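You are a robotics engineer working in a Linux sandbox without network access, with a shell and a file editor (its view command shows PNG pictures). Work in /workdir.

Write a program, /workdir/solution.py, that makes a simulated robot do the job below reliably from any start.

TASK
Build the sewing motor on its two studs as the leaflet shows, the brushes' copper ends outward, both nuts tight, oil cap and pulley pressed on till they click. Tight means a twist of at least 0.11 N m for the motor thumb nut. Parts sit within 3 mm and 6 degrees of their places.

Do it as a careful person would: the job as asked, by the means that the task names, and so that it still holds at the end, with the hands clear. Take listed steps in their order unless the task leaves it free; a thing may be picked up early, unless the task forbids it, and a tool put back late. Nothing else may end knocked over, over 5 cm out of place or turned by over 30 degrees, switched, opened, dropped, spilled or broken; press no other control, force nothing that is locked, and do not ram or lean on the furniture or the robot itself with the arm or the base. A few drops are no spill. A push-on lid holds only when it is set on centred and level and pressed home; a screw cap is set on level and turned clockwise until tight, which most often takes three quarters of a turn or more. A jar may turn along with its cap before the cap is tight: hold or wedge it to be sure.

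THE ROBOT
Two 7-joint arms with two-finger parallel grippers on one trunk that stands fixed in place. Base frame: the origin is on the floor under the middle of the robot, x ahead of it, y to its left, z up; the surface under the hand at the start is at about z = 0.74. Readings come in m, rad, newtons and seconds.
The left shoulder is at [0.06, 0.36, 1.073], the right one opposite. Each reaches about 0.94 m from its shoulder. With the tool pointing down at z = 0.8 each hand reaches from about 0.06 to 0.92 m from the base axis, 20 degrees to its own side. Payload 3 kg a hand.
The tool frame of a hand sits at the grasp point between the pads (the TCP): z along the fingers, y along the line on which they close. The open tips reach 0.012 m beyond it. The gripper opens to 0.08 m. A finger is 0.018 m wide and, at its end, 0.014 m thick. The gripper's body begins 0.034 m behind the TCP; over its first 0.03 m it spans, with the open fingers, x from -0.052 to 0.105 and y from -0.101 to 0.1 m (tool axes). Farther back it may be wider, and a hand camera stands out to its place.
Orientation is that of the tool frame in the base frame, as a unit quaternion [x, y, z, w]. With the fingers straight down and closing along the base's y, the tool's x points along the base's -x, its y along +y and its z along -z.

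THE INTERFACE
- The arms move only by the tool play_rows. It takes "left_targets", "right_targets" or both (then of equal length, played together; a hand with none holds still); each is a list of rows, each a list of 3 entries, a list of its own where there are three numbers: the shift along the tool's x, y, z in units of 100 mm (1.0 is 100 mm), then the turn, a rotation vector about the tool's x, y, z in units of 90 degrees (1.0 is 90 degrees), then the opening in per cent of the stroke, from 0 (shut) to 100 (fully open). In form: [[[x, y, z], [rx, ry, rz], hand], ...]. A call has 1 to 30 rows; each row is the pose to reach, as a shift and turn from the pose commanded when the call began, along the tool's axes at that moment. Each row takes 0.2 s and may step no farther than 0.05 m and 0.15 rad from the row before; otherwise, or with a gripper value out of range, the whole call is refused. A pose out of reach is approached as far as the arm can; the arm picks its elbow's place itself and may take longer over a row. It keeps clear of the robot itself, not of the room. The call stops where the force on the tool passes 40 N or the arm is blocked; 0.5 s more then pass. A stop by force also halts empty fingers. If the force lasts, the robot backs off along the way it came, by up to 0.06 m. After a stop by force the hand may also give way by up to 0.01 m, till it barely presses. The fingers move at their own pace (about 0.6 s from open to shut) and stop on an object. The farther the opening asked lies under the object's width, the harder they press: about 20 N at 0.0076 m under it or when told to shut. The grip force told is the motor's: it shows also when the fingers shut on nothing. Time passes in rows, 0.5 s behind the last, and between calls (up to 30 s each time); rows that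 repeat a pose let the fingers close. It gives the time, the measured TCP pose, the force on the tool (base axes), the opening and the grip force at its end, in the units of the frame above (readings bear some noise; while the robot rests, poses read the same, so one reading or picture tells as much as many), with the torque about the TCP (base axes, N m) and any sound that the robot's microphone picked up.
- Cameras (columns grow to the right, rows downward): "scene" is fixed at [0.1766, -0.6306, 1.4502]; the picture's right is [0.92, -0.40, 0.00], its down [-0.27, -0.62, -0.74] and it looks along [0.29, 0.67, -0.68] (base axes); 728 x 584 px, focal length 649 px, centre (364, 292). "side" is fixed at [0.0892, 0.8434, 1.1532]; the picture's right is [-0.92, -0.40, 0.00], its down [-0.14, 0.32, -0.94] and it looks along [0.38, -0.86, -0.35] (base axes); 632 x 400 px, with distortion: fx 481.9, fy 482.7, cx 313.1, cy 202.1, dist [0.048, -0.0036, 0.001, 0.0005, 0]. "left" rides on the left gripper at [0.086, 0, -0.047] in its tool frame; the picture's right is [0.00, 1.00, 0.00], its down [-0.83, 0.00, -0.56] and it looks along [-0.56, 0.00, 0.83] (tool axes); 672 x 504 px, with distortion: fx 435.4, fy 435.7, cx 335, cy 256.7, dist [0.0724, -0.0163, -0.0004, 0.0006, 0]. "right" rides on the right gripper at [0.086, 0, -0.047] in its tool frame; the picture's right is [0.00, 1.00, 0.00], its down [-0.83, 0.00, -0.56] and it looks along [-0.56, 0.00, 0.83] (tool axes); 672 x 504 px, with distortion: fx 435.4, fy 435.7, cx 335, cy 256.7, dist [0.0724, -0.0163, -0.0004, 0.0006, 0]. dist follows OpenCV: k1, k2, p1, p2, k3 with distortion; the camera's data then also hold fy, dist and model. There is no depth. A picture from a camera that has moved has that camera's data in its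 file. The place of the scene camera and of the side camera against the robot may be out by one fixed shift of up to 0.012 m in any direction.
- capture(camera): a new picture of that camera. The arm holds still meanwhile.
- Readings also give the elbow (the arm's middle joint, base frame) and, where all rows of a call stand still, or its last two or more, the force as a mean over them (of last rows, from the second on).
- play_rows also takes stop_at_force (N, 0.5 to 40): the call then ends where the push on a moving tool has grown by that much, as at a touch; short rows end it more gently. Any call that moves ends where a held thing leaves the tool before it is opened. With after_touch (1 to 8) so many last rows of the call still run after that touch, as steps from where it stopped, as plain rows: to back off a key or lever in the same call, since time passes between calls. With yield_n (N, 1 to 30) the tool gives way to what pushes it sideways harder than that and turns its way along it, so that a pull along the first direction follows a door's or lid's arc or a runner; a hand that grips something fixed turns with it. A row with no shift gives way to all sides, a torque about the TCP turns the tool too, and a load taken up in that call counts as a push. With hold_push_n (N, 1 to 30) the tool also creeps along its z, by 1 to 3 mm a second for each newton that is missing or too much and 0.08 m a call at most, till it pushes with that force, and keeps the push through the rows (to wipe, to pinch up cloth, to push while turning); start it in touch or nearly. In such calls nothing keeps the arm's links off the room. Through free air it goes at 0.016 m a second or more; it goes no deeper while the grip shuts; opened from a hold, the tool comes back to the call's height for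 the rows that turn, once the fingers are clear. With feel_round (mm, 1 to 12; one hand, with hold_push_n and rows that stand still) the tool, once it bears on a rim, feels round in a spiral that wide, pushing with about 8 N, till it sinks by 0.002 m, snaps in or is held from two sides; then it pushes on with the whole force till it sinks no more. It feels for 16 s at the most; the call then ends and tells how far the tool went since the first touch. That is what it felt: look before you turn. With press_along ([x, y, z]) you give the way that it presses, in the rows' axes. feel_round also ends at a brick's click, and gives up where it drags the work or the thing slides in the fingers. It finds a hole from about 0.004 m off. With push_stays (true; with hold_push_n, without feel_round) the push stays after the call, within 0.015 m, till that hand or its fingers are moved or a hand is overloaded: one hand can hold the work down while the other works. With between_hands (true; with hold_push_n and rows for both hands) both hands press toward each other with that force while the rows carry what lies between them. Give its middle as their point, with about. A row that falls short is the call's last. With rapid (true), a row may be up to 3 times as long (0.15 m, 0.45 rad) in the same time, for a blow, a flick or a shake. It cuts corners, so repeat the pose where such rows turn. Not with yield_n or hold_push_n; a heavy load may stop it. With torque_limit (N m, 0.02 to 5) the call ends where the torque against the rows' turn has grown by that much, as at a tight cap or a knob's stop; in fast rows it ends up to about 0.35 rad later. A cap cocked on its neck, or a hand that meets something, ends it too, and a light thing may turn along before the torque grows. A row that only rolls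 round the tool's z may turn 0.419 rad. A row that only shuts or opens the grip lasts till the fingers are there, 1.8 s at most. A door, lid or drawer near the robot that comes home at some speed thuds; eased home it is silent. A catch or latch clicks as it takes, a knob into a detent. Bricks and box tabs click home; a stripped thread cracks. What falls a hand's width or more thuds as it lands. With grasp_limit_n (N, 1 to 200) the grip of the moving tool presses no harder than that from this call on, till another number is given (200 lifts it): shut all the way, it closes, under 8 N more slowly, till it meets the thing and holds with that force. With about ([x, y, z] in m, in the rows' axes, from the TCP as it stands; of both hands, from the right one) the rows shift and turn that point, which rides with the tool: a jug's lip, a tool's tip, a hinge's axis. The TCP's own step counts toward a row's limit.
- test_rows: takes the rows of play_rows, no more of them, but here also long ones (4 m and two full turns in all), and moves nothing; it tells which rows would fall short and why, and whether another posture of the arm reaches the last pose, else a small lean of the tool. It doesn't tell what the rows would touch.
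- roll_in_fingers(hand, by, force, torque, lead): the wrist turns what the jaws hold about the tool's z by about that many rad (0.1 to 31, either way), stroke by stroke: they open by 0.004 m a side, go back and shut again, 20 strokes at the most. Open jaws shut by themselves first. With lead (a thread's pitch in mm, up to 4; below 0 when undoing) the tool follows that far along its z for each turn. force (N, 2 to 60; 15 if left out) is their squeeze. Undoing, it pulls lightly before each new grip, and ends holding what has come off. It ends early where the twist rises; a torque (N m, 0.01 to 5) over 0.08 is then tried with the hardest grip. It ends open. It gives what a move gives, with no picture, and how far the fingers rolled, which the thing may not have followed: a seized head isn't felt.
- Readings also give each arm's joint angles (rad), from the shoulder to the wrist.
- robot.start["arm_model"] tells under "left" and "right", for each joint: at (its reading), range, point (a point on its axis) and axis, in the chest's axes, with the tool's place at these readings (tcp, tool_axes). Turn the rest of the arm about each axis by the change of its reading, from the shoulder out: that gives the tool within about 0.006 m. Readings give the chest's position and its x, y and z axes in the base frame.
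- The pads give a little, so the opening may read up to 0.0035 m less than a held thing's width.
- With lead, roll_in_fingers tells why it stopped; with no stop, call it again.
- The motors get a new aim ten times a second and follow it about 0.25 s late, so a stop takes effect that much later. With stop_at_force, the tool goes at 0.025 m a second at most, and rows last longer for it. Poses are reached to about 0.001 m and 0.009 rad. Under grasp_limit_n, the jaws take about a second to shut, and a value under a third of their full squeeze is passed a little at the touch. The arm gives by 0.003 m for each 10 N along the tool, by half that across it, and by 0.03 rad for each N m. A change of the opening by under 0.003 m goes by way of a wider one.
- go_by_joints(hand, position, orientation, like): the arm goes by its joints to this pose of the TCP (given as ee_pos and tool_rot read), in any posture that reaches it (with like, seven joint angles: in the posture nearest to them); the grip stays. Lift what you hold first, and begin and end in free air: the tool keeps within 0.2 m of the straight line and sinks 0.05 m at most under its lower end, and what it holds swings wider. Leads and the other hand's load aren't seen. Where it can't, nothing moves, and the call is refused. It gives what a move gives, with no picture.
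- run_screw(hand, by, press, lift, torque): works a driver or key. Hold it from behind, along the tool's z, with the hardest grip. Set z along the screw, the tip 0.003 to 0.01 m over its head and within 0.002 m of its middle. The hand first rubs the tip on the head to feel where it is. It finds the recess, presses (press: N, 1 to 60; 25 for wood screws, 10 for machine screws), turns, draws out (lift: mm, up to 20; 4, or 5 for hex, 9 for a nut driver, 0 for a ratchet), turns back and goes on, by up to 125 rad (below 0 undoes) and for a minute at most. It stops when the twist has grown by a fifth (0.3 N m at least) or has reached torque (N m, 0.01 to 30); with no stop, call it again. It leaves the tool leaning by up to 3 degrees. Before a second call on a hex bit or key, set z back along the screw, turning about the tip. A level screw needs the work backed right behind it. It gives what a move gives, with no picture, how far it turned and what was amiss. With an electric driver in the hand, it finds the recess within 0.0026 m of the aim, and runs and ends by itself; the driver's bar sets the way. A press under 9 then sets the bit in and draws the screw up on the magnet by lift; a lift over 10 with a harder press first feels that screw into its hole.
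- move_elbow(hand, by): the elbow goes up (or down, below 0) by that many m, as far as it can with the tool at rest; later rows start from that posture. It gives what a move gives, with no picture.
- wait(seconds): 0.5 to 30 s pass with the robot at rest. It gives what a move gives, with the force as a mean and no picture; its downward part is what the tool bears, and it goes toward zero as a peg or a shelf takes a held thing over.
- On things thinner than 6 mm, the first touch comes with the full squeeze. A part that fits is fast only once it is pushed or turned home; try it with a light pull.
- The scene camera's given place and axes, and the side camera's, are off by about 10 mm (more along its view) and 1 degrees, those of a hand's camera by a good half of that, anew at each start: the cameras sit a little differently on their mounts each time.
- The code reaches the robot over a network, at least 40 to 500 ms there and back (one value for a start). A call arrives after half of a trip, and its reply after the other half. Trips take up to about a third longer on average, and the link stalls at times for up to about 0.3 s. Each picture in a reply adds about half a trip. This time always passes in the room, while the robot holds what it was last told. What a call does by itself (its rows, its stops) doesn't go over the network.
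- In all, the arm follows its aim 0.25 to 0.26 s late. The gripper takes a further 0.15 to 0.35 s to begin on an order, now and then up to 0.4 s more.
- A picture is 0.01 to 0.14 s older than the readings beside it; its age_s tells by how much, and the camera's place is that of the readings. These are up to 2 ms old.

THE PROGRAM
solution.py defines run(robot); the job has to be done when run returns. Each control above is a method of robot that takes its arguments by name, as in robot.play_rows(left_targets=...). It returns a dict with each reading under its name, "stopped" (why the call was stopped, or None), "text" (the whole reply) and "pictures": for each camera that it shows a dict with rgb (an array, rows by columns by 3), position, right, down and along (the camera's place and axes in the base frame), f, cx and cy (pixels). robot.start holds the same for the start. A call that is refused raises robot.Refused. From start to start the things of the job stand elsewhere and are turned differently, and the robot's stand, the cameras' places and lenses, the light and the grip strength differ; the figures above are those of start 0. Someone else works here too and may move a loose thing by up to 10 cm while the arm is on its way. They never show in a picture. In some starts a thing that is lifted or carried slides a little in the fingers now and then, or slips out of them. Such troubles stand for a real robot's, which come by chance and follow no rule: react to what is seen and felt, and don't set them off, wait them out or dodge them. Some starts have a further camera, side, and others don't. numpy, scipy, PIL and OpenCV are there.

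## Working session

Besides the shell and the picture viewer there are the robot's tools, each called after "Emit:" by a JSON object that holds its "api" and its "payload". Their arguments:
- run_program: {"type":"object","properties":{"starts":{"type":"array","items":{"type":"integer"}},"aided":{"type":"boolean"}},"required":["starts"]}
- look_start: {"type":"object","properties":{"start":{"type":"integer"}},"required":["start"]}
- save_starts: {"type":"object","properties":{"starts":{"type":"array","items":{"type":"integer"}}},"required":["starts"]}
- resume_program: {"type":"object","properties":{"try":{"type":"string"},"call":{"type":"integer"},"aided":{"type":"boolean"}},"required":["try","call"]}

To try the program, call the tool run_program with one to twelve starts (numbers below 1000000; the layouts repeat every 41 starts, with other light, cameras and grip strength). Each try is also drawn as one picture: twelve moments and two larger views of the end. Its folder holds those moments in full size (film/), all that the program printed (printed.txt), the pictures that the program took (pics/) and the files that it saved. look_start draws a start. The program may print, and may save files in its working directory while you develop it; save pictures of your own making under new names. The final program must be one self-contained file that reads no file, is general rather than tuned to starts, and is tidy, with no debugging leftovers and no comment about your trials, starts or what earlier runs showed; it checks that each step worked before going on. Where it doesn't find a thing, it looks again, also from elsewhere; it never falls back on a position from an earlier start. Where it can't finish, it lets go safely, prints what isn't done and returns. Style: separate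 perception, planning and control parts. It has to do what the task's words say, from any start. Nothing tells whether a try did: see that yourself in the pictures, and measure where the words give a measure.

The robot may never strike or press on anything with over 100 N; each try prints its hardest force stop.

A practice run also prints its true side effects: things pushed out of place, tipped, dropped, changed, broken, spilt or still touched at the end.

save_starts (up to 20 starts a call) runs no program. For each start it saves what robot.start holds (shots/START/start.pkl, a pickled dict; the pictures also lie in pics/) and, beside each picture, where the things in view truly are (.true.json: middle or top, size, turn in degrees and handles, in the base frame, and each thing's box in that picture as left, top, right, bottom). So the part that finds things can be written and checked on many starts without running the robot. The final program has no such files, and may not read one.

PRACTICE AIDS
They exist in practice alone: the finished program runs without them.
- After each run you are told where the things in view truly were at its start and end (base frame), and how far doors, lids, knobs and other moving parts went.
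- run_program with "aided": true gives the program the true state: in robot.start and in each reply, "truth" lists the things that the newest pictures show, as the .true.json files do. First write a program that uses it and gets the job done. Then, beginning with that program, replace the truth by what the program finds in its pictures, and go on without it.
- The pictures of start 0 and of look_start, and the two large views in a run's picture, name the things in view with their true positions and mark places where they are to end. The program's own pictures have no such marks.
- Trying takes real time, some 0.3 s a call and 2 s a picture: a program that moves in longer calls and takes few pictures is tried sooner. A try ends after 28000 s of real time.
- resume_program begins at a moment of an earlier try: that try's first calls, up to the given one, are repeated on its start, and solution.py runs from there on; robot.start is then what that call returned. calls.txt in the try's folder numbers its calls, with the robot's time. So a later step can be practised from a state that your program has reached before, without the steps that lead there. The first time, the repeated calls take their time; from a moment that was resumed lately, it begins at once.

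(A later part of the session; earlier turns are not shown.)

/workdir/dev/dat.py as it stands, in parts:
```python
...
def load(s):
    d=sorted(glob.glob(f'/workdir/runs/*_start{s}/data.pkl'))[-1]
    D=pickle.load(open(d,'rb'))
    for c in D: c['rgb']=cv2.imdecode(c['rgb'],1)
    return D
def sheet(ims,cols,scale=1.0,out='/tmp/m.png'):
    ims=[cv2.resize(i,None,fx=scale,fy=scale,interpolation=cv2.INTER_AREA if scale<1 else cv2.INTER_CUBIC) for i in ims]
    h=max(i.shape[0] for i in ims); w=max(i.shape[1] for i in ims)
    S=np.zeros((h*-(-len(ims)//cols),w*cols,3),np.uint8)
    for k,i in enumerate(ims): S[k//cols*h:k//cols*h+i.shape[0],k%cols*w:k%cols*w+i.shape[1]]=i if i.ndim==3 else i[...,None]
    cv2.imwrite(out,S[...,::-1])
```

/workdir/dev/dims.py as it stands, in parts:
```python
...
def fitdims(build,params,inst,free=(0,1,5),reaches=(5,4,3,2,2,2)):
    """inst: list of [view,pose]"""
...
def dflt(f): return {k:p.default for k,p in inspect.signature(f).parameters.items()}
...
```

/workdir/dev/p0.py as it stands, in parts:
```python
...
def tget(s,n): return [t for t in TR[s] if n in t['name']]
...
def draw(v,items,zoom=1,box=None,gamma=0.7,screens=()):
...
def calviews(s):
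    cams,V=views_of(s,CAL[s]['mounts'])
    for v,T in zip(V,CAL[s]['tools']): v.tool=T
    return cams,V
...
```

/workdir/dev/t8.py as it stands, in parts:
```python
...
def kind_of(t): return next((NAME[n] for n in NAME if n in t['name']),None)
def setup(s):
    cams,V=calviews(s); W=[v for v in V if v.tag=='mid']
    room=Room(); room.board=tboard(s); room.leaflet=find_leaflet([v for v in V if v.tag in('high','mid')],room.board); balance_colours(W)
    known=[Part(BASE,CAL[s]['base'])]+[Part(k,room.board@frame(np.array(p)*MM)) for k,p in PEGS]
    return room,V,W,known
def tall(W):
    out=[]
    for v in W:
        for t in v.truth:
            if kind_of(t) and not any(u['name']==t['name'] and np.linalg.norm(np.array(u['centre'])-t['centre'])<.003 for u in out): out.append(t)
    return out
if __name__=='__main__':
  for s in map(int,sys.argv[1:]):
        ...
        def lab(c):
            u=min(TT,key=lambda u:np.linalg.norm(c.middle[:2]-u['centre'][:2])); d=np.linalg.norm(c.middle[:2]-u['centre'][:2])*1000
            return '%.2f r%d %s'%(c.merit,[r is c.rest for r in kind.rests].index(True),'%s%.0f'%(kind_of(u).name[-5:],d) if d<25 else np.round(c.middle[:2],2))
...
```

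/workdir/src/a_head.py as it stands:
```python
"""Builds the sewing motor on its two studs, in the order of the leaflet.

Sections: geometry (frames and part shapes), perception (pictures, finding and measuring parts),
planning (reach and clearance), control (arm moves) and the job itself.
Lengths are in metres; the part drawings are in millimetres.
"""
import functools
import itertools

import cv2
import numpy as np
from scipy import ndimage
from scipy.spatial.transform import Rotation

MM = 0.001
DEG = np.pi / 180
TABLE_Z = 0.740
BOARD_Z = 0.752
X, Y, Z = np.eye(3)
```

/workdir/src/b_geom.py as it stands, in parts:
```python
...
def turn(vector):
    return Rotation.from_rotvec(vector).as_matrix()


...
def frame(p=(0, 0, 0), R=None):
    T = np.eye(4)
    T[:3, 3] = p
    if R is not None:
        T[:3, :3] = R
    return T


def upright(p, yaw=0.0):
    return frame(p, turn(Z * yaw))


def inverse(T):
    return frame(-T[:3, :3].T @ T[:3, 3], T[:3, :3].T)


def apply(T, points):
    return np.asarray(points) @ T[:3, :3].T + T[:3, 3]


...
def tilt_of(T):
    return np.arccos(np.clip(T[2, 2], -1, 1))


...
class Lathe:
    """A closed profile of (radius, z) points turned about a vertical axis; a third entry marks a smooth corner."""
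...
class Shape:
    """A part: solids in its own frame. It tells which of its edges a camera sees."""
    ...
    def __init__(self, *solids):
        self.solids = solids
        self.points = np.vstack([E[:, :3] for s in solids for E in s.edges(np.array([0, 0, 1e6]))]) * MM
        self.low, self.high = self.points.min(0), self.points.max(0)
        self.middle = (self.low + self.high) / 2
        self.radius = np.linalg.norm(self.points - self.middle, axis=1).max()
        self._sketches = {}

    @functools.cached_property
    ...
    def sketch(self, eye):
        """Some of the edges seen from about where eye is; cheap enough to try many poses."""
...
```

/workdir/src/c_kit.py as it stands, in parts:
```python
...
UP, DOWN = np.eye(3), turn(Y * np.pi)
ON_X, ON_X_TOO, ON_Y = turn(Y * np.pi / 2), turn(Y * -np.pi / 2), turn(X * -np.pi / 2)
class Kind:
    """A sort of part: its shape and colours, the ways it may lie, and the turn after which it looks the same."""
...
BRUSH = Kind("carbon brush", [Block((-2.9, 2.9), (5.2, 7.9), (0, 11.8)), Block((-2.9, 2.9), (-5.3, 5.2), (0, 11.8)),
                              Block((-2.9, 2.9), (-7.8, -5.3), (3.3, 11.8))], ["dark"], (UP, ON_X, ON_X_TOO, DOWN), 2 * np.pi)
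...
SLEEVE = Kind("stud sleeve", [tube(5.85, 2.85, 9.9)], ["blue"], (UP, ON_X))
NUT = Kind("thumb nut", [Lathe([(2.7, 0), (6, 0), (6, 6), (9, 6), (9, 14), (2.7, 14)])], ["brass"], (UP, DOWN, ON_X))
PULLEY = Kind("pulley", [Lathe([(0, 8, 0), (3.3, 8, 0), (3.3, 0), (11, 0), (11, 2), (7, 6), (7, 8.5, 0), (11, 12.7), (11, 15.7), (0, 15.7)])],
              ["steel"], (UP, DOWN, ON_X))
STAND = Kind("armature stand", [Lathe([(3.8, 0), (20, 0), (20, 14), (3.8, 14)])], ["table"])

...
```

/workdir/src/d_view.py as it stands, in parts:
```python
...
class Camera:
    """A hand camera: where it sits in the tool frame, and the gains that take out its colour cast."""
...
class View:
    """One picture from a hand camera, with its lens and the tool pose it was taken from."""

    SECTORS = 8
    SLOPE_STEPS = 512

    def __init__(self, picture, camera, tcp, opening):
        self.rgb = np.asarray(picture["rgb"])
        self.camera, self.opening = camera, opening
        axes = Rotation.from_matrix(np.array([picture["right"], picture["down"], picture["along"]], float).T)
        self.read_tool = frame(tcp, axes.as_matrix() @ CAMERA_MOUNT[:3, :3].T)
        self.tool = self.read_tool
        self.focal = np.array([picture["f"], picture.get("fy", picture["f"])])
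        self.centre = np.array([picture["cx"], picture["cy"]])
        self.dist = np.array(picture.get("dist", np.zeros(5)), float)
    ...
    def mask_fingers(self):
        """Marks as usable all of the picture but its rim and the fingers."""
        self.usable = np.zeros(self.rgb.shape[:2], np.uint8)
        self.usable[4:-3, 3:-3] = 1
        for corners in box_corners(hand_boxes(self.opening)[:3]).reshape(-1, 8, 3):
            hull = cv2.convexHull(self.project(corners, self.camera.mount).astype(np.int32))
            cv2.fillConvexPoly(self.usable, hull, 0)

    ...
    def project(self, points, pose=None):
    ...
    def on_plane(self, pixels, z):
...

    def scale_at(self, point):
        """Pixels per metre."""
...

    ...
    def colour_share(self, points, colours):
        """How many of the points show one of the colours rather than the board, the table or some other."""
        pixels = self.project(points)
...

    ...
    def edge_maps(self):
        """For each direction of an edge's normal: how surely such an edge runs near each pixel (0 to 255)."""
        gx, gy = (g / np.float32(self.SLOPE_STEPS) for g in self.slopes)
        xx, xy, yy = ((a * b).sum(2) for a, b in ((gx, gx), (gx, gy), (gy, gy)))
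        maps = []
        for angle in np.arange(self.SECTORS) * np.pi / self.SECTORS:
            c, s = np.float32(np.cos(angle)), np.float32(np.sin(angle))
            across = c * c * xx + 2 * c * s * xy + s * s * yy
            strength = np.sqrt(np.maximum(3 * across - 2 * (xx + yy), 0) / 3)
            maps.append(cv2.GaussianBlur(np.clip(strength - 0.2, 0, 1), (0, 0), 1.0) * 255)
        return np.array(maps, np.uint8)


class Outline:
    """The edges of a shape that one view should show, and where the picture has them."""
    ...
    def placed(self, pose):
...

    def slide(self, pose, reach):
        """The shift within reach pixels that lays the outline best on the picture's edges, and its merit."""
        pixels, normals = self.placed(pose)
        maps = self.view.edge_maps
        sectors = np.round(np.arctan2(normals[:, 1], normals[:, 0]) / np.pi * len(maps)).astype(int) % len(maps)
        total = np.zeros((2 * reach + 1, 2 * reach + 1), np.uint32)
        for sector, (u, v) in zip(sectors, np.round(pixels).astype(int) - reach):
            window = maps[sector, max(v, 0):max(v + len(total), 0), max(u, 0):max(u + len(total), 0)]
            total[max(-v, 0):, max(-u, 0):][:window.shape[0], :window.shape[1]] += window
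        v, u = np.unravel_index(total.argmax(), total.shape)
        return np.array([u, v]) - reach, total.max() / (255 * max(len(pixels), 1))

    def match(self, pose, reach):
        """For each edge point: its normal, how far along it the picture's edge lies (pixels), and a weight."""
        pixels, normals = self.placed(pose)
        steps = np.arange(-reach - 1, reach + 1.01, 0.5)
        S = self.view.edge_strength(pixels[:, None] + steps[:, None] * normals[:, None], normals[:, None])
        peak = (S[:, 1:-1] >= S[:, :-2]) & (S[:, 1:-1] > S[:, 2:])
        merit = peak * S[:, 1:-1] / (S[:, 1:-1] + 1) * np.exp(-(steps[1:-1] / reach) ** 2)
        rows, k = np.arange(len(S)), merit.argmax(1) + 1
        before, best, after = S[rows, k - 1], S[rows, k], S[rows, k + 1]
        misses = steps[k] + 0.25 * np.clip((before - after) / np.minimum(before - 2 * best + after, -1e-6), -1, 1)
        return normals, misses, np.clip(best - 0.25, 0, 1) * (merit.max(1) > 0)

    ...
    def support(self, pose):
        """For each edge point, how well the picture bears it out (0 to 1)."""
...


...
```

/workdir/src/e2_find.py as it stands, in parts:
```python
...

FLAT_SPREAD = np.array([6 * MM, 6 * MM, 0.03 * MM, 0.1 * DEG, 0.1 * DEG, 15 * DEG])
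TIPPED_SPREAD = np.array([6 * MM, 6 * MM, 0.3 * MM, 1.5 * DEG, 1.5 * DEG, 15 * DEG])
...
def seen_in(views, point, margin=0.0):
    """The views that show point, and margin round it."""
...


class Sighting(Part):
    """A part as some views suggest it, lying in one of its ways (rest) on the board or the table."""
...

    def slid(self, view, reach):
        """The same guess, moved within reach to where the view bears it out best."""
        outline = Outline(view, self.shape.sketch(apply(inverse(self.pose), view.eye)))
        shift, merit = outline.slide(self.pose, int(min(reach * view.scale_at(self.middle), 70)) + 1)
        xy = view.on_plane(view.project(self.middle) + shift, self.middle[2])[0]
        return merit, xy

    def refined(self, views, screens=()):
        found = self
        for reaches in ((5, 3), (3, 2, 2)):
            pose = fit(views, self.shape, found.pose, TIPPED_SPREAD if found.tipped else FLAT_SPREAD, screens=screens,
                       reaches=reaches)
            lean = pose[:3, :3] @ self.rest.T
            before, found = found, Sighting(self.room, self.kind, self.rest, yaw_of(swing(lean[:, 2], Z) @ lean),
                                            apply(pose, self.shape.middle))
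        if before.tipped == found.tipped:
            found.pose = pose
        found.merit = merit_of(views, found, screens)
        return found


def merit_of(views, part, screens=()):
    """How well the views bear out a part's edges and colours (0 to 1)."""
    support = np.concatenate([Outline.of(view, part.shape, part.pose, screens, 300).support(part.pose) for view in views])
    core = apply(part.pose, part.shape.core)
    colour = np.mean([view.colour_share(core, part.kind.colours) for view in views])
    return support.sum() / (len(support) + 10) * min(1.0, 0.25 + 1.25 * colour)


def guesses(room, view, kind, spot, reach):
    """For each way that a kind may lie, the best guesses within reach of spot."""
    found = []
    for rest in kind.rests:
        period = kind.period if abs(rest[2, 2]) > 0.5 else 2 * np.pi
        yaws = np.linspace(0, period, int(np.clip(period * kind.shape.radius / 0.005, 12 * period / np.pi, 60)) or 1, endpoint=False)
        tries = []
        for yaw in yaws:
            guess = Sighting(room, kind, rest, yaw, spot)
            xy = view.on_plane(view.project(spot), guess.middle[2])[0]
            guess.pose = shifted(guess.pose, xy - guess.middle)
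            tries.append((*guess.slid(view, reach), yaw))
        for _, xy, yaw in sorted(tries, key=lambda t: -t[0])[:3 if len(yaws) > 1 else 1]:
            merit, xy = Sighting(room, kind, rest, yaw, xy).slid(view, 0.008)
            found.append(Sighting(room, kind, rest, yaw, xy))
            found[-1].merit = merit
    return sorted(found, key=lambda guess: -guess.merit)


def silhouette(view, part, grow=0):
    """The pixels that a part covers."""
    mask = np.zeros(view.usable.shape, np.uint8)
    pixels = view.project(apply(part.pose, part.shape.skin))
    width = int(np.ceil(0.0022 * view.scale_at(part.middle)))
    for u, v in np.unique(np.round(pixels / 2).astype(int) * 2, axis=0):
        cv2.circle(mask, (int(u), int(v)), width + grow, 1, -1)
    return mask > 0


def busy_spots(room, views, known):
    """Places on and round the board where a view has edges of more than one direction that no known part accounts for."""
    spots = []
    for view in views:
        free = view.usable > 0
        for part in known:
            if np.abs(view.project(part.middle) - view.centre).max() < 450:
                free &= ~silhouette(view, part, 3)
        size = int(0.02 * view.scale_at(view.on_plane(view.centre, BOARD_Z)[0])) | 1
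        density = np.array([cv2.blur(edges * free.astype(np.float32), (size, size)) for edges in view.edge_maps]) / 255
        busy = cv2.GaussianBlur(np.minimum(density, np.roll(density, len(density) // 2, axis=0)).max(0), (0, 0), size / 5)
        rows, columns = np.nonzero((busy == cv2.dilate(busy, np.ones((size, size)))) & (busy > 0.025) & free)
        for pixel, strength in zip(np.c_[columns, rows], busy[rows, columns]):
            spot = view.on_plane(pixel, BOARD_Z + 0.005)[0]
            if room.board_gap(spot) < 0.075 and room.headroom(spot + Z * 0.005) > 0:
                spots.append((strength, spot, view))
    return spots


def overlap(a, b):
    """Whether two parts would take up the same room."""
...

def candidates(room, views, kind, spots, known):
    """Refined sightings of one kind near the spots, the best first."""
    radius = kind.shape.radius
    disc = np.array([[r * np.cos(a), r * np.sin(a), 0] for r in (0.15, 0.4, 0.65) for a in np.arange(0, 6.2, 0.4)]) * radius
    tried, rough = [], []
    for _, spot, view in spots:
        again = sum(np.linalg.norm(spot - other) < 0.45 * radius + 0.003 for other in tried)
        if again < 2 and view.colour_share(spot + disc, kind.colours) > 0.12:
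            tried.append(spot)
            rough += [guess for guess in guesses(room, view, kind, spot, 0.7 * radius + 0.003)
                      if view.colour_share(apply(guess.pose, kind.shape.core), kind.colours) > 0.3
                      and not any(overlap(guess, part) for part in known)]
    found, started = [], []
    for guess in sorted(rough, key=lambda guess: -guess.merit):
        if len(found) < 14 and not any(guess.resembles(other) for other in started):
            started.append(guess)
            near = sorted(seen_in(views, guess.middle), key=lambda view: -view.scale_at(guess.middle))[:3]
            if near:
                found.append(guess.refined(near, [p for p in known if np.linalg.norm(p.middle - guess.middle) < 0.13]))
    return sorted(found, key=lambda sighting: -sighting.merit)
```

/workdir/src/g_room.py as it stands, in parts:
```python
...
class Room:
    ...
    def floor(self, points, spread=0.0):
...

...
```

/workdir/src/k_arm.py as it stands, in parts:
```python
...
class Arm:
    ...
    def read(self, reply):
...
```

```bash
cd /workdir; python - <<'E'
p='/workdir/src/d_view.py'; s=open(p).read()
a=s.index('        pixels, normals = self.placed(pose)\n        maps = self.view.edge_maps'); b=s.index('    def match(self')
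s=s[:a]+'''        pixels, normals = self.placed(pose)
        maps, reach = self.view.edge_maps, min(reach, View.RIM - 20)
        sectors = np.round(np.arctan2(normals[:, 1], normals[:, 0]) / np.pi * len(maps)).astype(int) % len(maps)
        windows = np.lib.stride_tricks.sliding_window_view(maps, (2 * reach + 1,) * 2, axis=(1, 2))
        u, v = np.round(pixels).astype(int).T + View.RIM - reach
        ok = (u >= 0) & (v >= 0) & (u < windows.shape[2]) & (v < windows.shape[1])
        total = windows[sectors[ok], v[ok], u[ok]].sum(0, dtype=np.uint32)
        v, u = np.unravel_index(total.argmax(), total.shape)
        return np.array([u, v]) - reach, total.max() / (255 * max(len(pixels), 1))

'''+s[b:]
s=s.replace("    SLOPE_STEPS = 512\n","    SLOPE_STEPS = 512\n    RIM = 80\n")
s=s.replace("        return np.array(maps, np.uint8)\n","        return np.pad(np.array(maps, np.uint8), [(0, 0), (self.RIM, self.RIM), (self.RIM, self.RIM)])\n")
s=s.replace('''runs near each pixel (0 to 255)."""''','''runs near each pixel (0 to 255), within a rim."""''')
open(p,'w').write(s)
p='/workdir/src/e2_find.py'; s=open(p).read()
s=s.replace('''        density = np.array([cv2.blur(edges * free.astype(np.float32), (size, size)) for edges in view.edge_maps]) / 255
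''','''        maps = view.edge_maps[:, View.RIM:-View.RIM, View.RIM:-View.RIM]
        density = np.array([cv2.blur(edges * free.astype(np.float32), (size, size)) for edges in maps]) / 255
''').replace("(busy > 0.025)","(busy > 0.055)")
a=s.index('    def slid(self'); b=s.index('    def refined(self')
s=s[:a]+s[b:]
a=s.index('def guesses('); b=s.index('def silhouette(')
s=s[:a]+'''def slid(view, shape, pose, reach):
    """Where, within reach, the view bears out a shape best: the merit, and the place of the shape's middle."""
    middle = apply(pose, shape.middle)
    shift, merit = Outline(view, shape.sketch(apply(inverse(pose), view.eye))).slide(pose, int(reach * view.scale_at(middle)) + 1)
    return merit, view.on_plane(view.project(middle) + shift, middle[2])[0]


def guesses(room, view, kind, spot, reach):
    """For each way that a kind may lie, the best guesses within reach of spot, where the colours suit it too."""
    shape, found = kind.shape, []
    for rest in kind.rests:
        period = kind.period if abs(rest[2, 2]) > 0.5 else 2 * np.pi
        yaws = np.linspace(0, period, int(np.clip(period * shape.radius / 0.006, 10 * period / np.pi, 54)) or 1, endpoint=False)
        height = room.floor(spot) - ((shape.points - shape.middle) @ rest[2]).min()
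        middle = view.on_plane(view.project(spot), height)[0]
        tries = [(*slid(view, shape, upright(middle, yaw) @ frame(-rest @ shape.middle, rest), reach), yaw) for yaw in yaws]
        for _, xy, yaw in sorted(tries, key=lambda t: -t[0])[:3]:
            merit, xy = slid(view, shape, Sighting(room, kind, rest, yaw, xy).pose, 0.006)
            guess = Sighting(room, kind, rest, yaw, xy)
            guess.merit = merit * colour_merit([view], guess)
            found.append(guess)
    return sorted(found, key=lambda guess: -guess.merit)


'''+s[b:]
s=s.replace('''    core = apply(part.pose, part.shape.core)
    colour = np.mean([view.colour_share(core, part.kind.colours) for view in views])
    return support.sum() / (len(support) + 10) * min(1.0, 0.25 + 1.25 * colour)
''','''    return support.sum() / (len(support) + 10) * colour_merit(views, part)
''').replace('''def merit_of(''','''def colour_merit(views, part):
    core = apply(part.pose, part.shape.core)
    return min(1.0, 0.25 + 1.25 * np.mean([view.colour_share(core, part.kind.colours) for view in views]))


def merit_of(''')
a=s.index('def candidates(')
s=s[:a]+'''def best_at(room, views, kind, spot, view, known, reach=None):
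    """The best sighting of one kind near a spot that view shows; None if there is no likely one."""
    rough = [guess for guess in guesses(room, view, kind, spot, reach or 0.7 * kind.shape.radius + 0.003)
             if not any(overlap(guess, part) for part in known)]
    started, found = [], []
    for guess in rough:
        alike = [other for other in started if other.rest is guess.rest]
        if guess.merit > max(0.1, 0.7 * rough[0].merit) and len(alike) < 2 and not any(map(guess.resembles, alike)):
            started.append(guess)
            near = sorted(seen_in(views, guess.middle), key=lambda view: -view.scale_at(guess.middle))[:3] or [view]
            found.append(guess.refined(near, [p for p in known if np.linalg.norm(p.middle - guess.middle) < 0.13]))
    return max(found, key=lambda sighting: sighting.merit, default=None)


def likely_spots(kind, spots):
    """The spots that have a kind's colours round them, the best first, and no more than two at one place."""
    radius = min(kind.shape.radius, 0.035)
    disc = np.array([[r * np.cos(a), r * np.sin(a), 0] for r in (0.15, 0.4, 0.65) for a in np.arange(0, 6.2, 0.4)]) * radius
    rated = [(strength * share, spot, view) for strength, spot, view in spots
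             if (share := view.colour_share(spot + disc, kind.colours)) > 0.12]
    chosen = []
    for _, spot, view in sorted(rated, key=lambda rating: -rating[0]):
        if sum(np.linalg.norm(spot - other) < 0.6 * radius + 0.004 for other, _ in chosen) < 2:
            chosen.append((spot, view))
    return chosen


def find_parts(room, views, wanted, known):
    """Sightings of the wanted kinds among the things that aren't known; those that it doesn't find are left out."""
    spots, found, small = busy_spots(room, views, known), [], []
    for kind in sorted(set(wanted), key=lambda kind: -kind.shape.volume):
        sightings = []
        for spot, view in likely_spots(kind, spots)[:16]:
            sightings += filter(None, [best_at(room, views, kind, spot, view, known + found)])
            if kind.shape.radius > SMALL and any(sighting.merit > SURE for sighting in sightings):
                break
        if kind.shape.radius < SMALL:
            small += sightings
        elif sightings and (best := max(sightings, key=lambda sighting: sighting.merit)).merit > LIKELY:
            found.append(best)
            covered = {view: silhouette(view, best, 2) for view in {view for *_, view in spots}}
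            spots = [(strength, spot, view) for strength, spot, view in spots
                     if not covered[view][tuple(np.round(view.project(spot)[::-1]).astype(int))]]
    return found + share_out(small, [kind for kind in wanted if kind.shape.radius < SMALL])


def share_out(sightings, wanted):
    """Picks sightings at different places for the wanted kinds, so that their merits add up to the most."""
    places = []
    for sighting in sorted(sightings, key=lambda sighting: -sighting.merit):
        place = next((place for place in places if overlap(place[0], sighting)), None)
        if place is None:
            places.append([sighting])
        else:
            place.append(sighting)
    best = [[next((s for s in place if s.kind is kind and s.merit > LIKELY), None) for kind in wanted] for place in places]
    merits = np.array([[s.merit if s else 0 for s in row] for row in best]).reshape(len(places), len(wanted))
    return [best[k][n] for k, n in zip(*optimize.linear_sum_assignment(-merits)) if best[k][n]]
'''
s=s.replace('FLAT_SPREAD =','SMALL = 0.025\nLIKELY, SURE = 0.22, 0.45\nFLAT_SPREAD =',1)
open(p,'w').write(s)
p='/workdir/src/a_head.py'; s=open(p).read(); s=s.replace('from scipy import ndimage','from scipy import ndimage, optimize'); open(p,'w').write(s)
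p='/workdir/src/b_geom.py'; s=open(p).read()
s=s.replace("        self._sketches = {}\n","        self.volume = np.prod(self.high - self.low)\n        self._sketches = {}\n"); open(p,'w').write(s)
p='/workdir/dev/t8.py'; s=open(p).read()
s=s[:s.index("if __name__")]+'''def lab(c,TT):
    u=min(TT,key=lambda u:np.linalg.norm(c.middle[:2]-u['centre'][:2])); d=np.linalg.norm(c.middle[:2]-u['centre'][:2])*1000
    r=[r is c.rest for r in c.kind.rests].index(True); n=c.kind.name.split()[-1]
    if c.kind in(NUT,PULLEY): return '%s %.2f r%d%s%s'%(n,c.merit,r,'t' if c.tipped else '',' ON '+u['name'] if d<8 else '')
    tl=tilt_of(c.pose)/DEG
    ok=kind_of(u) is c.kind and d<2.5 and abs(tl-u['tilt'])<6
    return '%s %.2f'%(n,c.merit) if ok else '**%s %.2f r%d tilt%.0f (%s d%.0f t%d)'%(n,c.merit,r,tl,u['name'],d,u['tilt'])
if __name__=='__main__':
  out={}
  for s in range(*map(int,sys.argv[1:])):
    room,V,W,known=setup(s); TT=tall(W); t=time.time()
    F=find_parts(room,W,LOOSE,known)
    print(s,'%.0fs'%(time.time()-t),len(F),', '.join(lab(c,TT) for c in F),flush=True)
    out[s]=[(c.kind.name,c.pose,c.merit,[r is c.rest for r in c.kind.rests].index(True)) for c in F]
  pickle.dump(out,open(f'/tmp/found{sys.argv[1]}.pkl','wb'))
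'''
open(p,'w').write(s)
E
export OMP_NUM_THREADS=1 OPENBLAS_NUM_THREADS=1; (python dev/t8.py 41 51 > /tmp/a.txt 2>&1 &  python dev/t8.py 51 61 > /tmp/b.txt 2>&1; wait); cat /tmp/a.txt /tmp/b.txt
```

```text
41 20s 12 stack 0.64, armature 0.45, shield 0.64, plate 0.71, nut 0.70 r0, cap 0.66, bush 0.64, bush 0.62, brush 0.59, nut 0.53 r0, brush 0.51, pulley 0.40 r0
42 20s 12 stack 0.68, armature 0.65, shield 0.55, plate 0.68, pulley 0.71 r0, cap 0.67, bush 0.64, bush 0.63, nut 0.48 r0, brush 0.55, nut 0.48 r1, **brush 0.29 r3 tilt180 (upper end shield d300 t0)
43 28s 12 stack 0.66, armature 0.45, shield 0.52, plate 0.66, cap 0.70, bush 0.63, **bush 0.59 r0 tilt0 (bearing bush d0 t180), nut 0.55 r0, nut 0.53 r0, brush 0.51, pulley 0.47 r0, **brush 0.30 r0 tilt0 (bearing bush d132 t180)
44 25s 11 stack 0.34, armature 0.46, shield 0.68, plate 0.64, nut 0.69 r0, bush 0.65, bush 0.65, **brush 0.51 r1 tilt90 (upper end shield d123 t0), nut 0.50 r0, pulley 0.42 r0, **brush 0.28 r0 tilt0 (upper end shield d129 t0)
45 21s 12 stack 0.66, armature 0.47, shield 0.55, plate 0.70, nut 0.67 r0, bush 0.65, pulley 0.65 r1, cap 0.64, nut 0.48 r1, bush 0.55, brush 0.49, **brush 0.32 r3 tilt180 (oil cap d208 t0)
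46 19s 12 stack 0.76, armature 0.51, shield 0.61, plate 0.65, bush 0.67, bush 0.62, nut 0.54 r1, nut 0.52 r1, **cap 0.23 r0 tilt0 (field stack d134 t16), **brush 0.31 r1 tilt90 (bearing bush d176 t0), **brush 0.30 r0 tilt0 (upper end shield d232 t0), pulley 0.24 r2
47 20s 12 stack 0.74, armature 0.56, shield 0.53, plate 0.71, bush 0.66, cap 0.60, nut 0.60 r0, bush 0.59, brush 0.58, nut 0.47 r1, pulley 0.38 r0, **brush 0.25 r3 tilt180 (carbon brush d69 t0)
48 17s 12 stack 0.58, armature 0.50, shield 0.67, plate 0.61, nut 0.69 r0, cap 0.69, bush 0.63, bush 0.58, nut 0.54 r1, brush 0.53, pulley 0.39 r0, brush 0.37
49 24s 12 stack 0.51, armature 0.39, shield 0.62, plate 0.68, cap 0.65, bush 0.62, bush 0.61, nut 0.57 r0, nut 0.48 r0, **brush 0.44 r1 tilt90 (upper end shield d132 t0), pulley 0.43 r0, **brush 0.28 r3 tilt180 (oil cap d74 t0)
50 19s 12 stack 0.70, armature 0.54, shield 0.62, plate 0.71, cap 0.68, bush 0.62, brush 0.58, bush 0.57, nut 0.49 r0, nut 0.50 r0, **brush 0.50 r1 tilt90 (brush plate d179 t0), pulley 0.37 r0
51 19s 12 stack 0.78, armature 0.50, shield 0.54, plate 0.69, nut 0.70 r0, bush 0.67, bush 0.66, cap 0.65, brush 0.55, nut 0.49 r0, brush 0.44, pulley 0.38 r0
52 21s 12 stack 0.74, armature 0.54, shield 0.63, plate 0.71, cap 0.67, bush 0.64, bush 0.61, nut 0.55 r0, nut 0.47 r0, pulley 0.37 r0, **brush 0.29 r3 tilt180 (upper end shield d248 t13), **brush 0.24 r1 tilt90 (armature d218 t90)
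53 21s 12 stack 0.56, armature 0.47, shield 0.56, plate 0.62, bush 0.66, cap 0.66, bush 0.65, nut 0.48 r0, nut 0.52 r0, **brush 0.43 r3 tilt180 (carbon brush d1 t0), **brush 0.41 r3 tilt180 (carbon brush d1 t0), pulley 0.40 r0
54 26s 12 stack 0.73, armature 0.58, shield 0.58, plate 0.67, cap 0.69, bush 0.64, nut 0.62 r0, bush 0.60, nut 0.57 r0, brush 0.50, pulley 0.38 r0, **brush 0.30 r3 tilt180 (carbon brush d2 t0)
55 24s 12 stack 0.66, armature 0.52, shield 0.59, plate 0.67, cap 0.70, **bush 0.65 r1 tilt180 (bearing bush d1 t0), bush 0.61, nut 0.52 r0, nut 0.54 r0, **brush 0.49 r3 tilt180 (carbon brush d0 t0), pulley 0.38 r0, **brush 0.37 r0 tilt0 (oil cap d143 t0)
56 20s 12 stack 0.75, armature 0.60, shield 0.68, plate 0.67, bush 0.73, cap 0.73, bush 0.62, nut 0.60 r0, nut 0.54 r0, brush 0.50, pulley 0.43 r0, **brush 0.36 r3 tilt180 (carbon brush d78 t0)
57 23s 12 stack 0.71, armature 0.44, shield 0.54, plate 0.63, cap 0.68, bush 0.67, bush 0.65, nut 0.62 r0, pulley 0.57 r0, nut 0.54 r0, **brush 0.44 r3 tilt180 (carbon brush d124 t0), **brush 0.30 r0 tilt0 (upper end shield d109 t0)
58 20s 12 stack 0.72, armature 0.52, shield 0.52, plate 0.64, cap 0.68, bush 0.65, bush 0.63, brush 0.54, nut 0.53 r0, nut 0.51 r0, brush 0.40, pulley 0.39 r2
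59 20s 12 stack 0.67, armature 0.43, shield 0.54, plate 0.71, bush 0.66, cap 0.64, bush 0.63, nut 0.58 r0, nut 0.49 r0, brush 0.46, pulley 0.24 r0, **brush 0.23 r3 tilt180 (carbon brush d77 t0)
60 28s 12 stack 0.65, armature 0.44, shield 0.64, plate 0.74, bush 0.66, bush 0.66, cap 0.64, brush 0.64, nut 0.43 r0, brush 0.53, nut 0.45 r0, pulley 0.40 r2
```

```bash
cd /workdir; cat > dev/t9.py <<'E'
exec(open('/workdir/dev/t8.py').read().split("if __name__")[0])
F={}; [F.update(pickle.load(open(f,'rb'))) for f in glob.glob('/tmp/found*.pkl')]
KN={k.name:k for k in LOOSE}
C={}
for s in sorted(F):
    cams,V=calviews(s)
    for n,T,m,r in F[s]:
        if KN[n] in (NUT,PULLEY) and m>0.3:
            p=apply(T,KN[n].shape.middle)
            for v in sorted(seen_in(V,p,0.014),key=lambda v:-v.scale_at(p))[:2]:
                if v.scale_at(p)>1900:
                    u=View.__new__(View); u.__dict__.update({k:x for k,x in v.__dict__.items() if k not in('truth','of')}); u.s=s
                    C.setdefault((n,r),[]).append((v.scale_at(p),u,T))
pickle.dump({k:[(sc,{a:(b if a!='camera' else b.mount) for a,b in u.__dict__.items()},T) for sc,u,T in sorted(L,key=lambda x:-x[0])[:14]] for k,L in C.items()},open('/tmp/np.pkl','wb'))
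ims=[]
for (n,r),L in sorted(C.items()):
    print(n,r,len(L))
    for sc,v,T in sorted(L,key=lambda x:-x[0])[:8 if r==0 else 4]:
        p=apply(T,KN[n].shape.middle); R=int(sc*0.017)
        im=cv2.resize(draw(v,[],1,(v.project(p),R)),(240,240),interpolation=cv2.INTER_CUBIC); cv2.putText(im,'%d %s r%d'%(v.s,n[-6:],r),(2,14),0,0.5,(255,255,0),1); ims.append(im)
sheet(ims,8)
E
export OMP_NUM_THREADS=1 OPENBLAS_NUM_THREADS=1; (python dev/t8.py 61 71 > /tmp/a.txt 2>&1 &  python dev/t8.py 71 81 > /tmp/b.txt 2>&1; wait); cat /tmp/a.txt /tmp/b.txt | sed -E 's/(stack|armature|shield|plate|cap|bush|brush) 0\.[4-9][0-9],? ?//g'; python dev/t9.py
```

```text
61 29s 11 nut 0.62 r0, nut 0.48 r0, pulley 0.40 r0, **brush 0.31 r0 tilt0 (carbon brush d59 t0), **brush 0.31 r3 tilt180 (bearing bush d89 t0)
62 27s 11 nut 0.63 r0, nut 0.46 r0, pulley 0.39 r0, **brush 0.35 r0 tilt0 (oil cap d14 t40)
63 30s 12 nut 0.63 r0, nut 0.53 r0, **r3 tilt180 (carbon brush d0 t0), pulley 0.49 r0, 
64 28s 11 nut 0.60 r0, nut 0.52 r0, pulley 0.40 r0
65 34s 12 nut 0.56 r0, **r3 tilt180 (carbon brush d0 t0), nut 0.52 r0, pulley 0.40 r0
66 30s 12 nut 0.62 r0, nut 0.45 r0, **r3 tilt180 (carbon brush d1 t0), pulley 0.44 r1
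67 24s 12 nut 0.50 r0, nut 0.51 r0, pulley 0.36 r0
68 23s 12 nut 0.58 r0, nut 0.56 r0, **r3 tilt180 (field stack d152 t0), pulley 0.40 r0
69 31s 12 nut 0.47 r0, nut 0.39 r0, **r3 tilt180 (bearing bush d156 t0), pulley 0.36 r0, **brush 0.27 r1 tilt90 (upper end shield d111 t0)
70 31s 11 armature 0.39, nut 0.45 r0, nut 0.48 r0, pulley 0.42 r0, **brush 0.35 r0 tilt0 (oil cap d179 t39), **brush 0.31 r3 tilt180 (brush plate d113 t0)
71 27s 12 nut 0.53 r0, nut 0.53 r0, pulley 0.48 r0, **brush 0.39 r1 tilt90 (oil cap d153 t0)
72 20s 12 pulley 0.63 r0, nut 0.61 r0, nut 0.50 r0, 
73 24s 12 nut 0.57 r1, nut 0.60 r0, **r3 tilt180 (carbon brush d1 t0), pulley 0.43 r0
74 28s 12 nut 0.69 r0, nut 0.64 r0, pulley 0.43 r0
75 30s 12 nut 0.57 r1, nut 0.48 r0, pulley 0.40 r0
76 32s 12 nut 0.56 r0, **r3 tilt180 (field stack d206 t0), nut 0.42 r0, pulley 0.36 r0
77 28s 11 pulley 0.62 r0, nut 0.49 r0, nut 0.52 r0, **brush 0.29 r2 tilt90 (carbon brush d3 t0), **brush 0.28 r3 tilt180 (upper end shield d78 t0)
78 30s 11 nut 0.63 r0, pulley 0.50 r0, nut 0.49 r0, **brush 0.30 r1 tilt90 (lower end shield d333 t0), **brush 0.30 r3 tilt180 (lower end shield d299 t0)
79 30s 12 nut 0.63 r0, nut 0.55 r0, **r3 tilt180 (carbon brush d0 t0), pulley 0.36 r0, **brush 0.24 r1 tilt90 (bearing bush d163 t0)
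80 26s 11 nut 0.57 r0, nut 0.50 r0, pulley 0.41 r0, **brush 0.25 r0 tilt0 (brush plate d245 t20)
pulley 0 24
pulley 1 1
pulley 2 3
thumb nut 0 57
thumb nut 1 3
```

View /tmp/m.png

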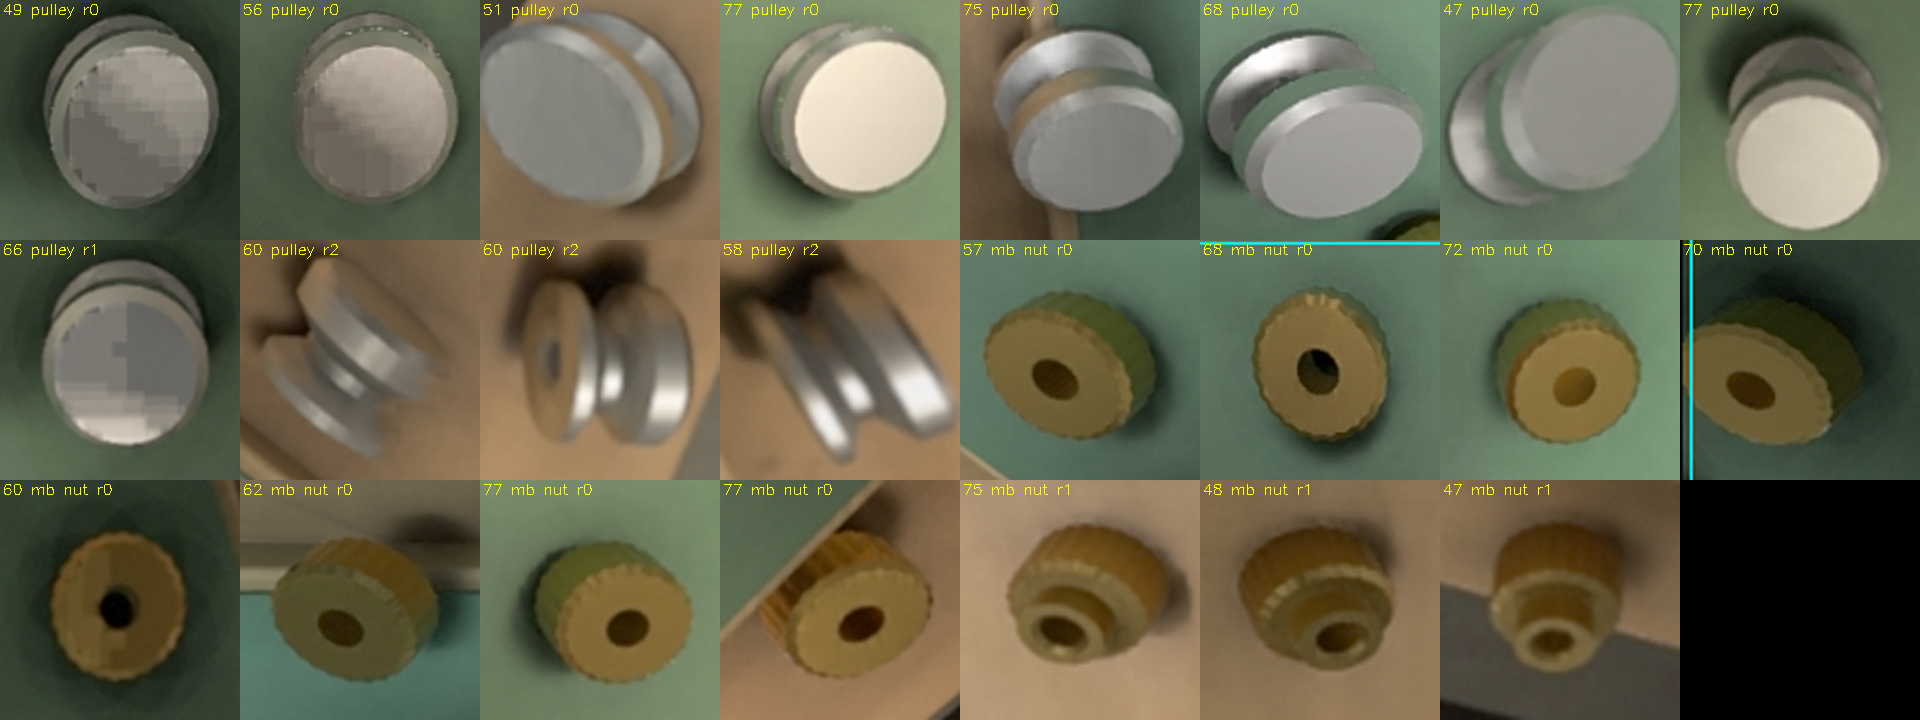

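```bash
cd /workdir; cat > dev/dims3.py <<'E'
exec(open('/workdir/dev/dims.py').read().split("if __name__")[0])
C=pickle.load(open('/tmp/np.pkl','rb'))
def mk(d):
    v=View.__new__(View); v.__dict__.update(d); m=v.camera; v.camera=Camera('left'); v.camera.mount=m; v.mask_fingers(); return v
def pulley(R=11,h=16,rt=9.4,hc=14.6,h1=10.5,rg=6.3,hg1=6.8,hg0=5.2,h0=1.5,ri=3.3): return Shape(Lathe([(0,10,0),(ri,10,0),(ri,0),(R,0),(R,h0),(rg,hg0),(rg,hg1),(R,h1),(R,hc),(rt,h),(0,h)]))
def nut(R=9,h=14,rt=8.3,hc=13.2,hk=5.8,rk=8.2,hb=5,rb=5.5,ri=2.7): return Shape(Lathe([(ri,0),(rb,0),(rb,hb),(rk,hb),(R,hk),(R,hc),(rt,h),(ri,h)]))
ims=[]
for n,f in (('pulley',pulley),('thumb nut',nut)):
    inst=[]
    for r in range(3):
        for sc,d,T in C.get((n,r),[]):
            if n=='pulley' and r==1: continue
            inst.append([mk(d),T,r])
    for it in inst:
        if it[2]==2:
            c=[]
            for fl in (np.eye(4),frame(Z*0.016,turn(Y*np.pi))):
                T=fit([it[0]],f(),it[1]@fl,FLAT_SPREAD,reaches=(6,4,3,2)); c.append((Outline.of(it[0],f(),T).support(T).mean(),T))
            it[1]=max(c,key=lambda c:c[0])[1]
    I=[i[:2] for i in inst]
    for it in I: it[1]=fit([it[0]],f(),it[1],FLAT_SPREAD,reaches=(5,3,2))
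    sh=fitdims(f,dflt(f),I,free=(0,1),reaches=(3,2,2,2,2))
    for v,T in I[:5]+I[-3:]:
        p=apply(T,sh.middle); ims.append(cv2.resize(draw(v,[(sh,T)],4,(v.project(p),int(v.scale_at(p)*0.016)),0.6),(300,300),interpolation=cv2.INTER_AREA))
sheet(ims,8,0.8)
E
export OMP_NUM_THREADS=1 OPENBLAS_NUM_THREADS=1; python dev/dims3.py
```

```text
pulley 17 {'R': 10.94, 'h': 15.73, 'rt': 9.5, 'hc': 14.07, 'h1': 10.03, 'rg': 6.85, 'hg1': 7.15, 'hg0': 4.94, 'h0': 2.03, 'ri': 4.32} med 0.30 sup 0.59
nut 17 {'R': 8.9, 'h': 13.84, 'rt': 7.89, 'hc': 12.75, 'hk': 4.93, 'rk': 8.86, 'hb': 4.88, 'rb': 5.36, 'ri': 2.75} med 0.22 sup 0.74
```

View /tmp/m.png

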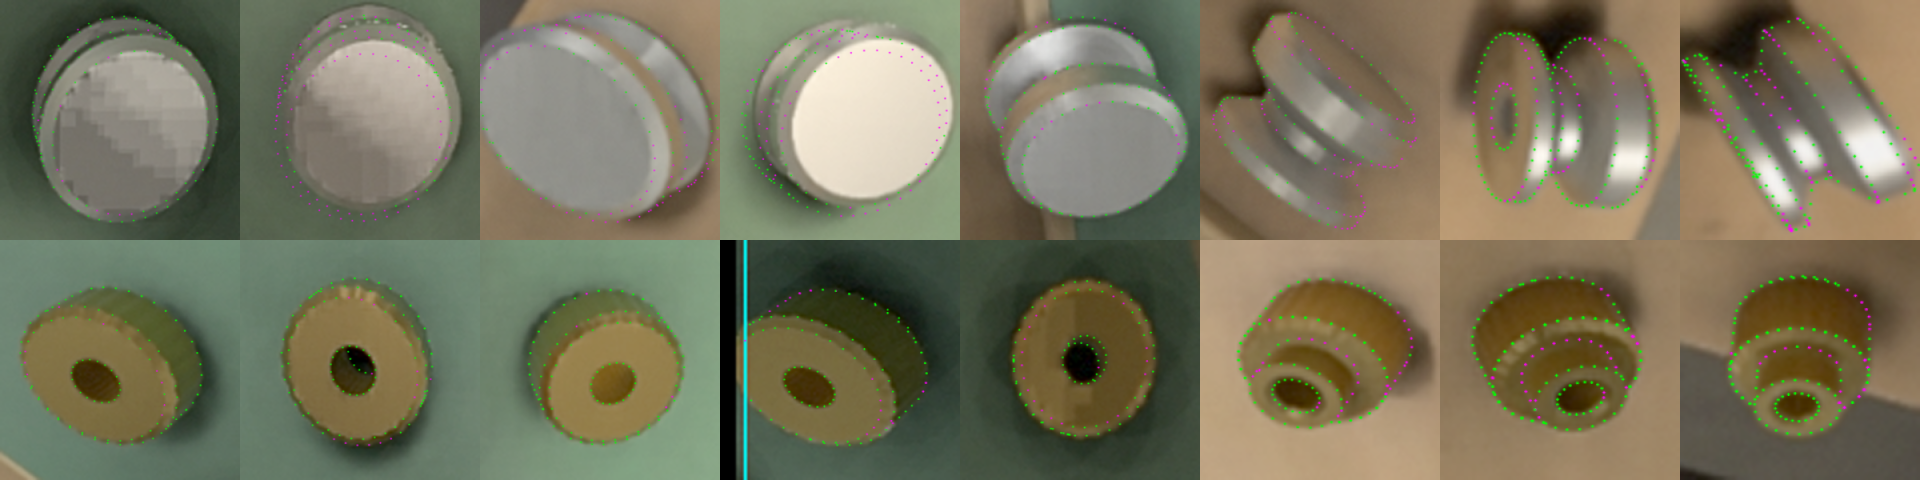

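```bash
cd /workdir; python - <<'E'
p='/workdir/src/c_kit.py'; s=open(p).read()
a=s.index('NUT = Kind'); b=s.index('STAND = Kind')
s=s[:a]+'''NUT = Kind("thumb nut", [Lathe([(2.75, 0), (5.35, 0), (5.35, 4.9), (8.9, 4.9), (8.9, 12.8), (7.9, 13.9), (2.75, 13.9)])],
           ["brass"], (UP, DOWN, ON_X))
PULLEY = Kind("pulley", [Lathe([(0, 11, 0), (3.2, 11, 0), (3.2, 1.2), (4.3, 0), (10.95, 0), (10.95, 2), (6.85, 5), (6.85, 7.1, 0),
                                (10.95, 10), (10.95, 14.2), (9.5, 15.8), (0, 15.8)])], ["steel"], (UP, DOWN, ON_X))
'''+s[b:]
open(p,'w').write(s)
E
cat > dev/t10.py <<'E'
exec(open('/workdir/dev/t8.py').read().split("if __name__")[0])
F={}; [F.update(pickle.load(open(f,'rb'))) for f in glob.glob('/tmp/found*.pkl')]
ims=[]
def crop(v,p,T,txt):
    im=cv2.resize(draw(v,[(BRUSH.shape,T)] if T is not None else [],3,(v.project(p),int(v.scale_at(p)*0.022))),(190,190),interpolation=cv2.INTER_AREA); cv2.putText(im,txt,(2,14),0,0.45,(255,255,0),1); ims.append(im)
for s in (42,44,46,47,49,50,52,55,56,57,59,61,62,64,68,69,70):
    room,V,W,known=setup(s)
    for n,T,m,r in F[s]:
        if 'carbon' in n and min(np.linalg.norm(T[:2,3]-t['centre'][:2]) for t in tget(s,'carbon'))>0.008:
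            p=apply(T,BRUSH.shape.middle); v=max(seen_in(W,p) or W,key=lambda v:v.scale_at(p)); crop(v,p,None,'%d FP %.2f'%(s,m))
    for t in tget(s,'carbon'):
        if not any('carbon' in n and np.linalg.norm(T[:2,3]-t['centre'][:2])<0.008 for n,T,m,r in F[s]):
            p=np.array(t['centre']); L=seen_in(W,p)
            for v in L[:2]:
                b=best_at(room,W,BRUSH,p,v,known); crop(v,p,b and b.pose,'%d miss %.2f c%.2f'%(s,b.merit,colour_merit([v],b)) if b else '%d none'%s)
sheet(ims,10)
E
export OMP_NUM_THREADS=1 OPENBLAS_NUM_THREADS=1; python dev/t10.py
```

```text
(no output)
```

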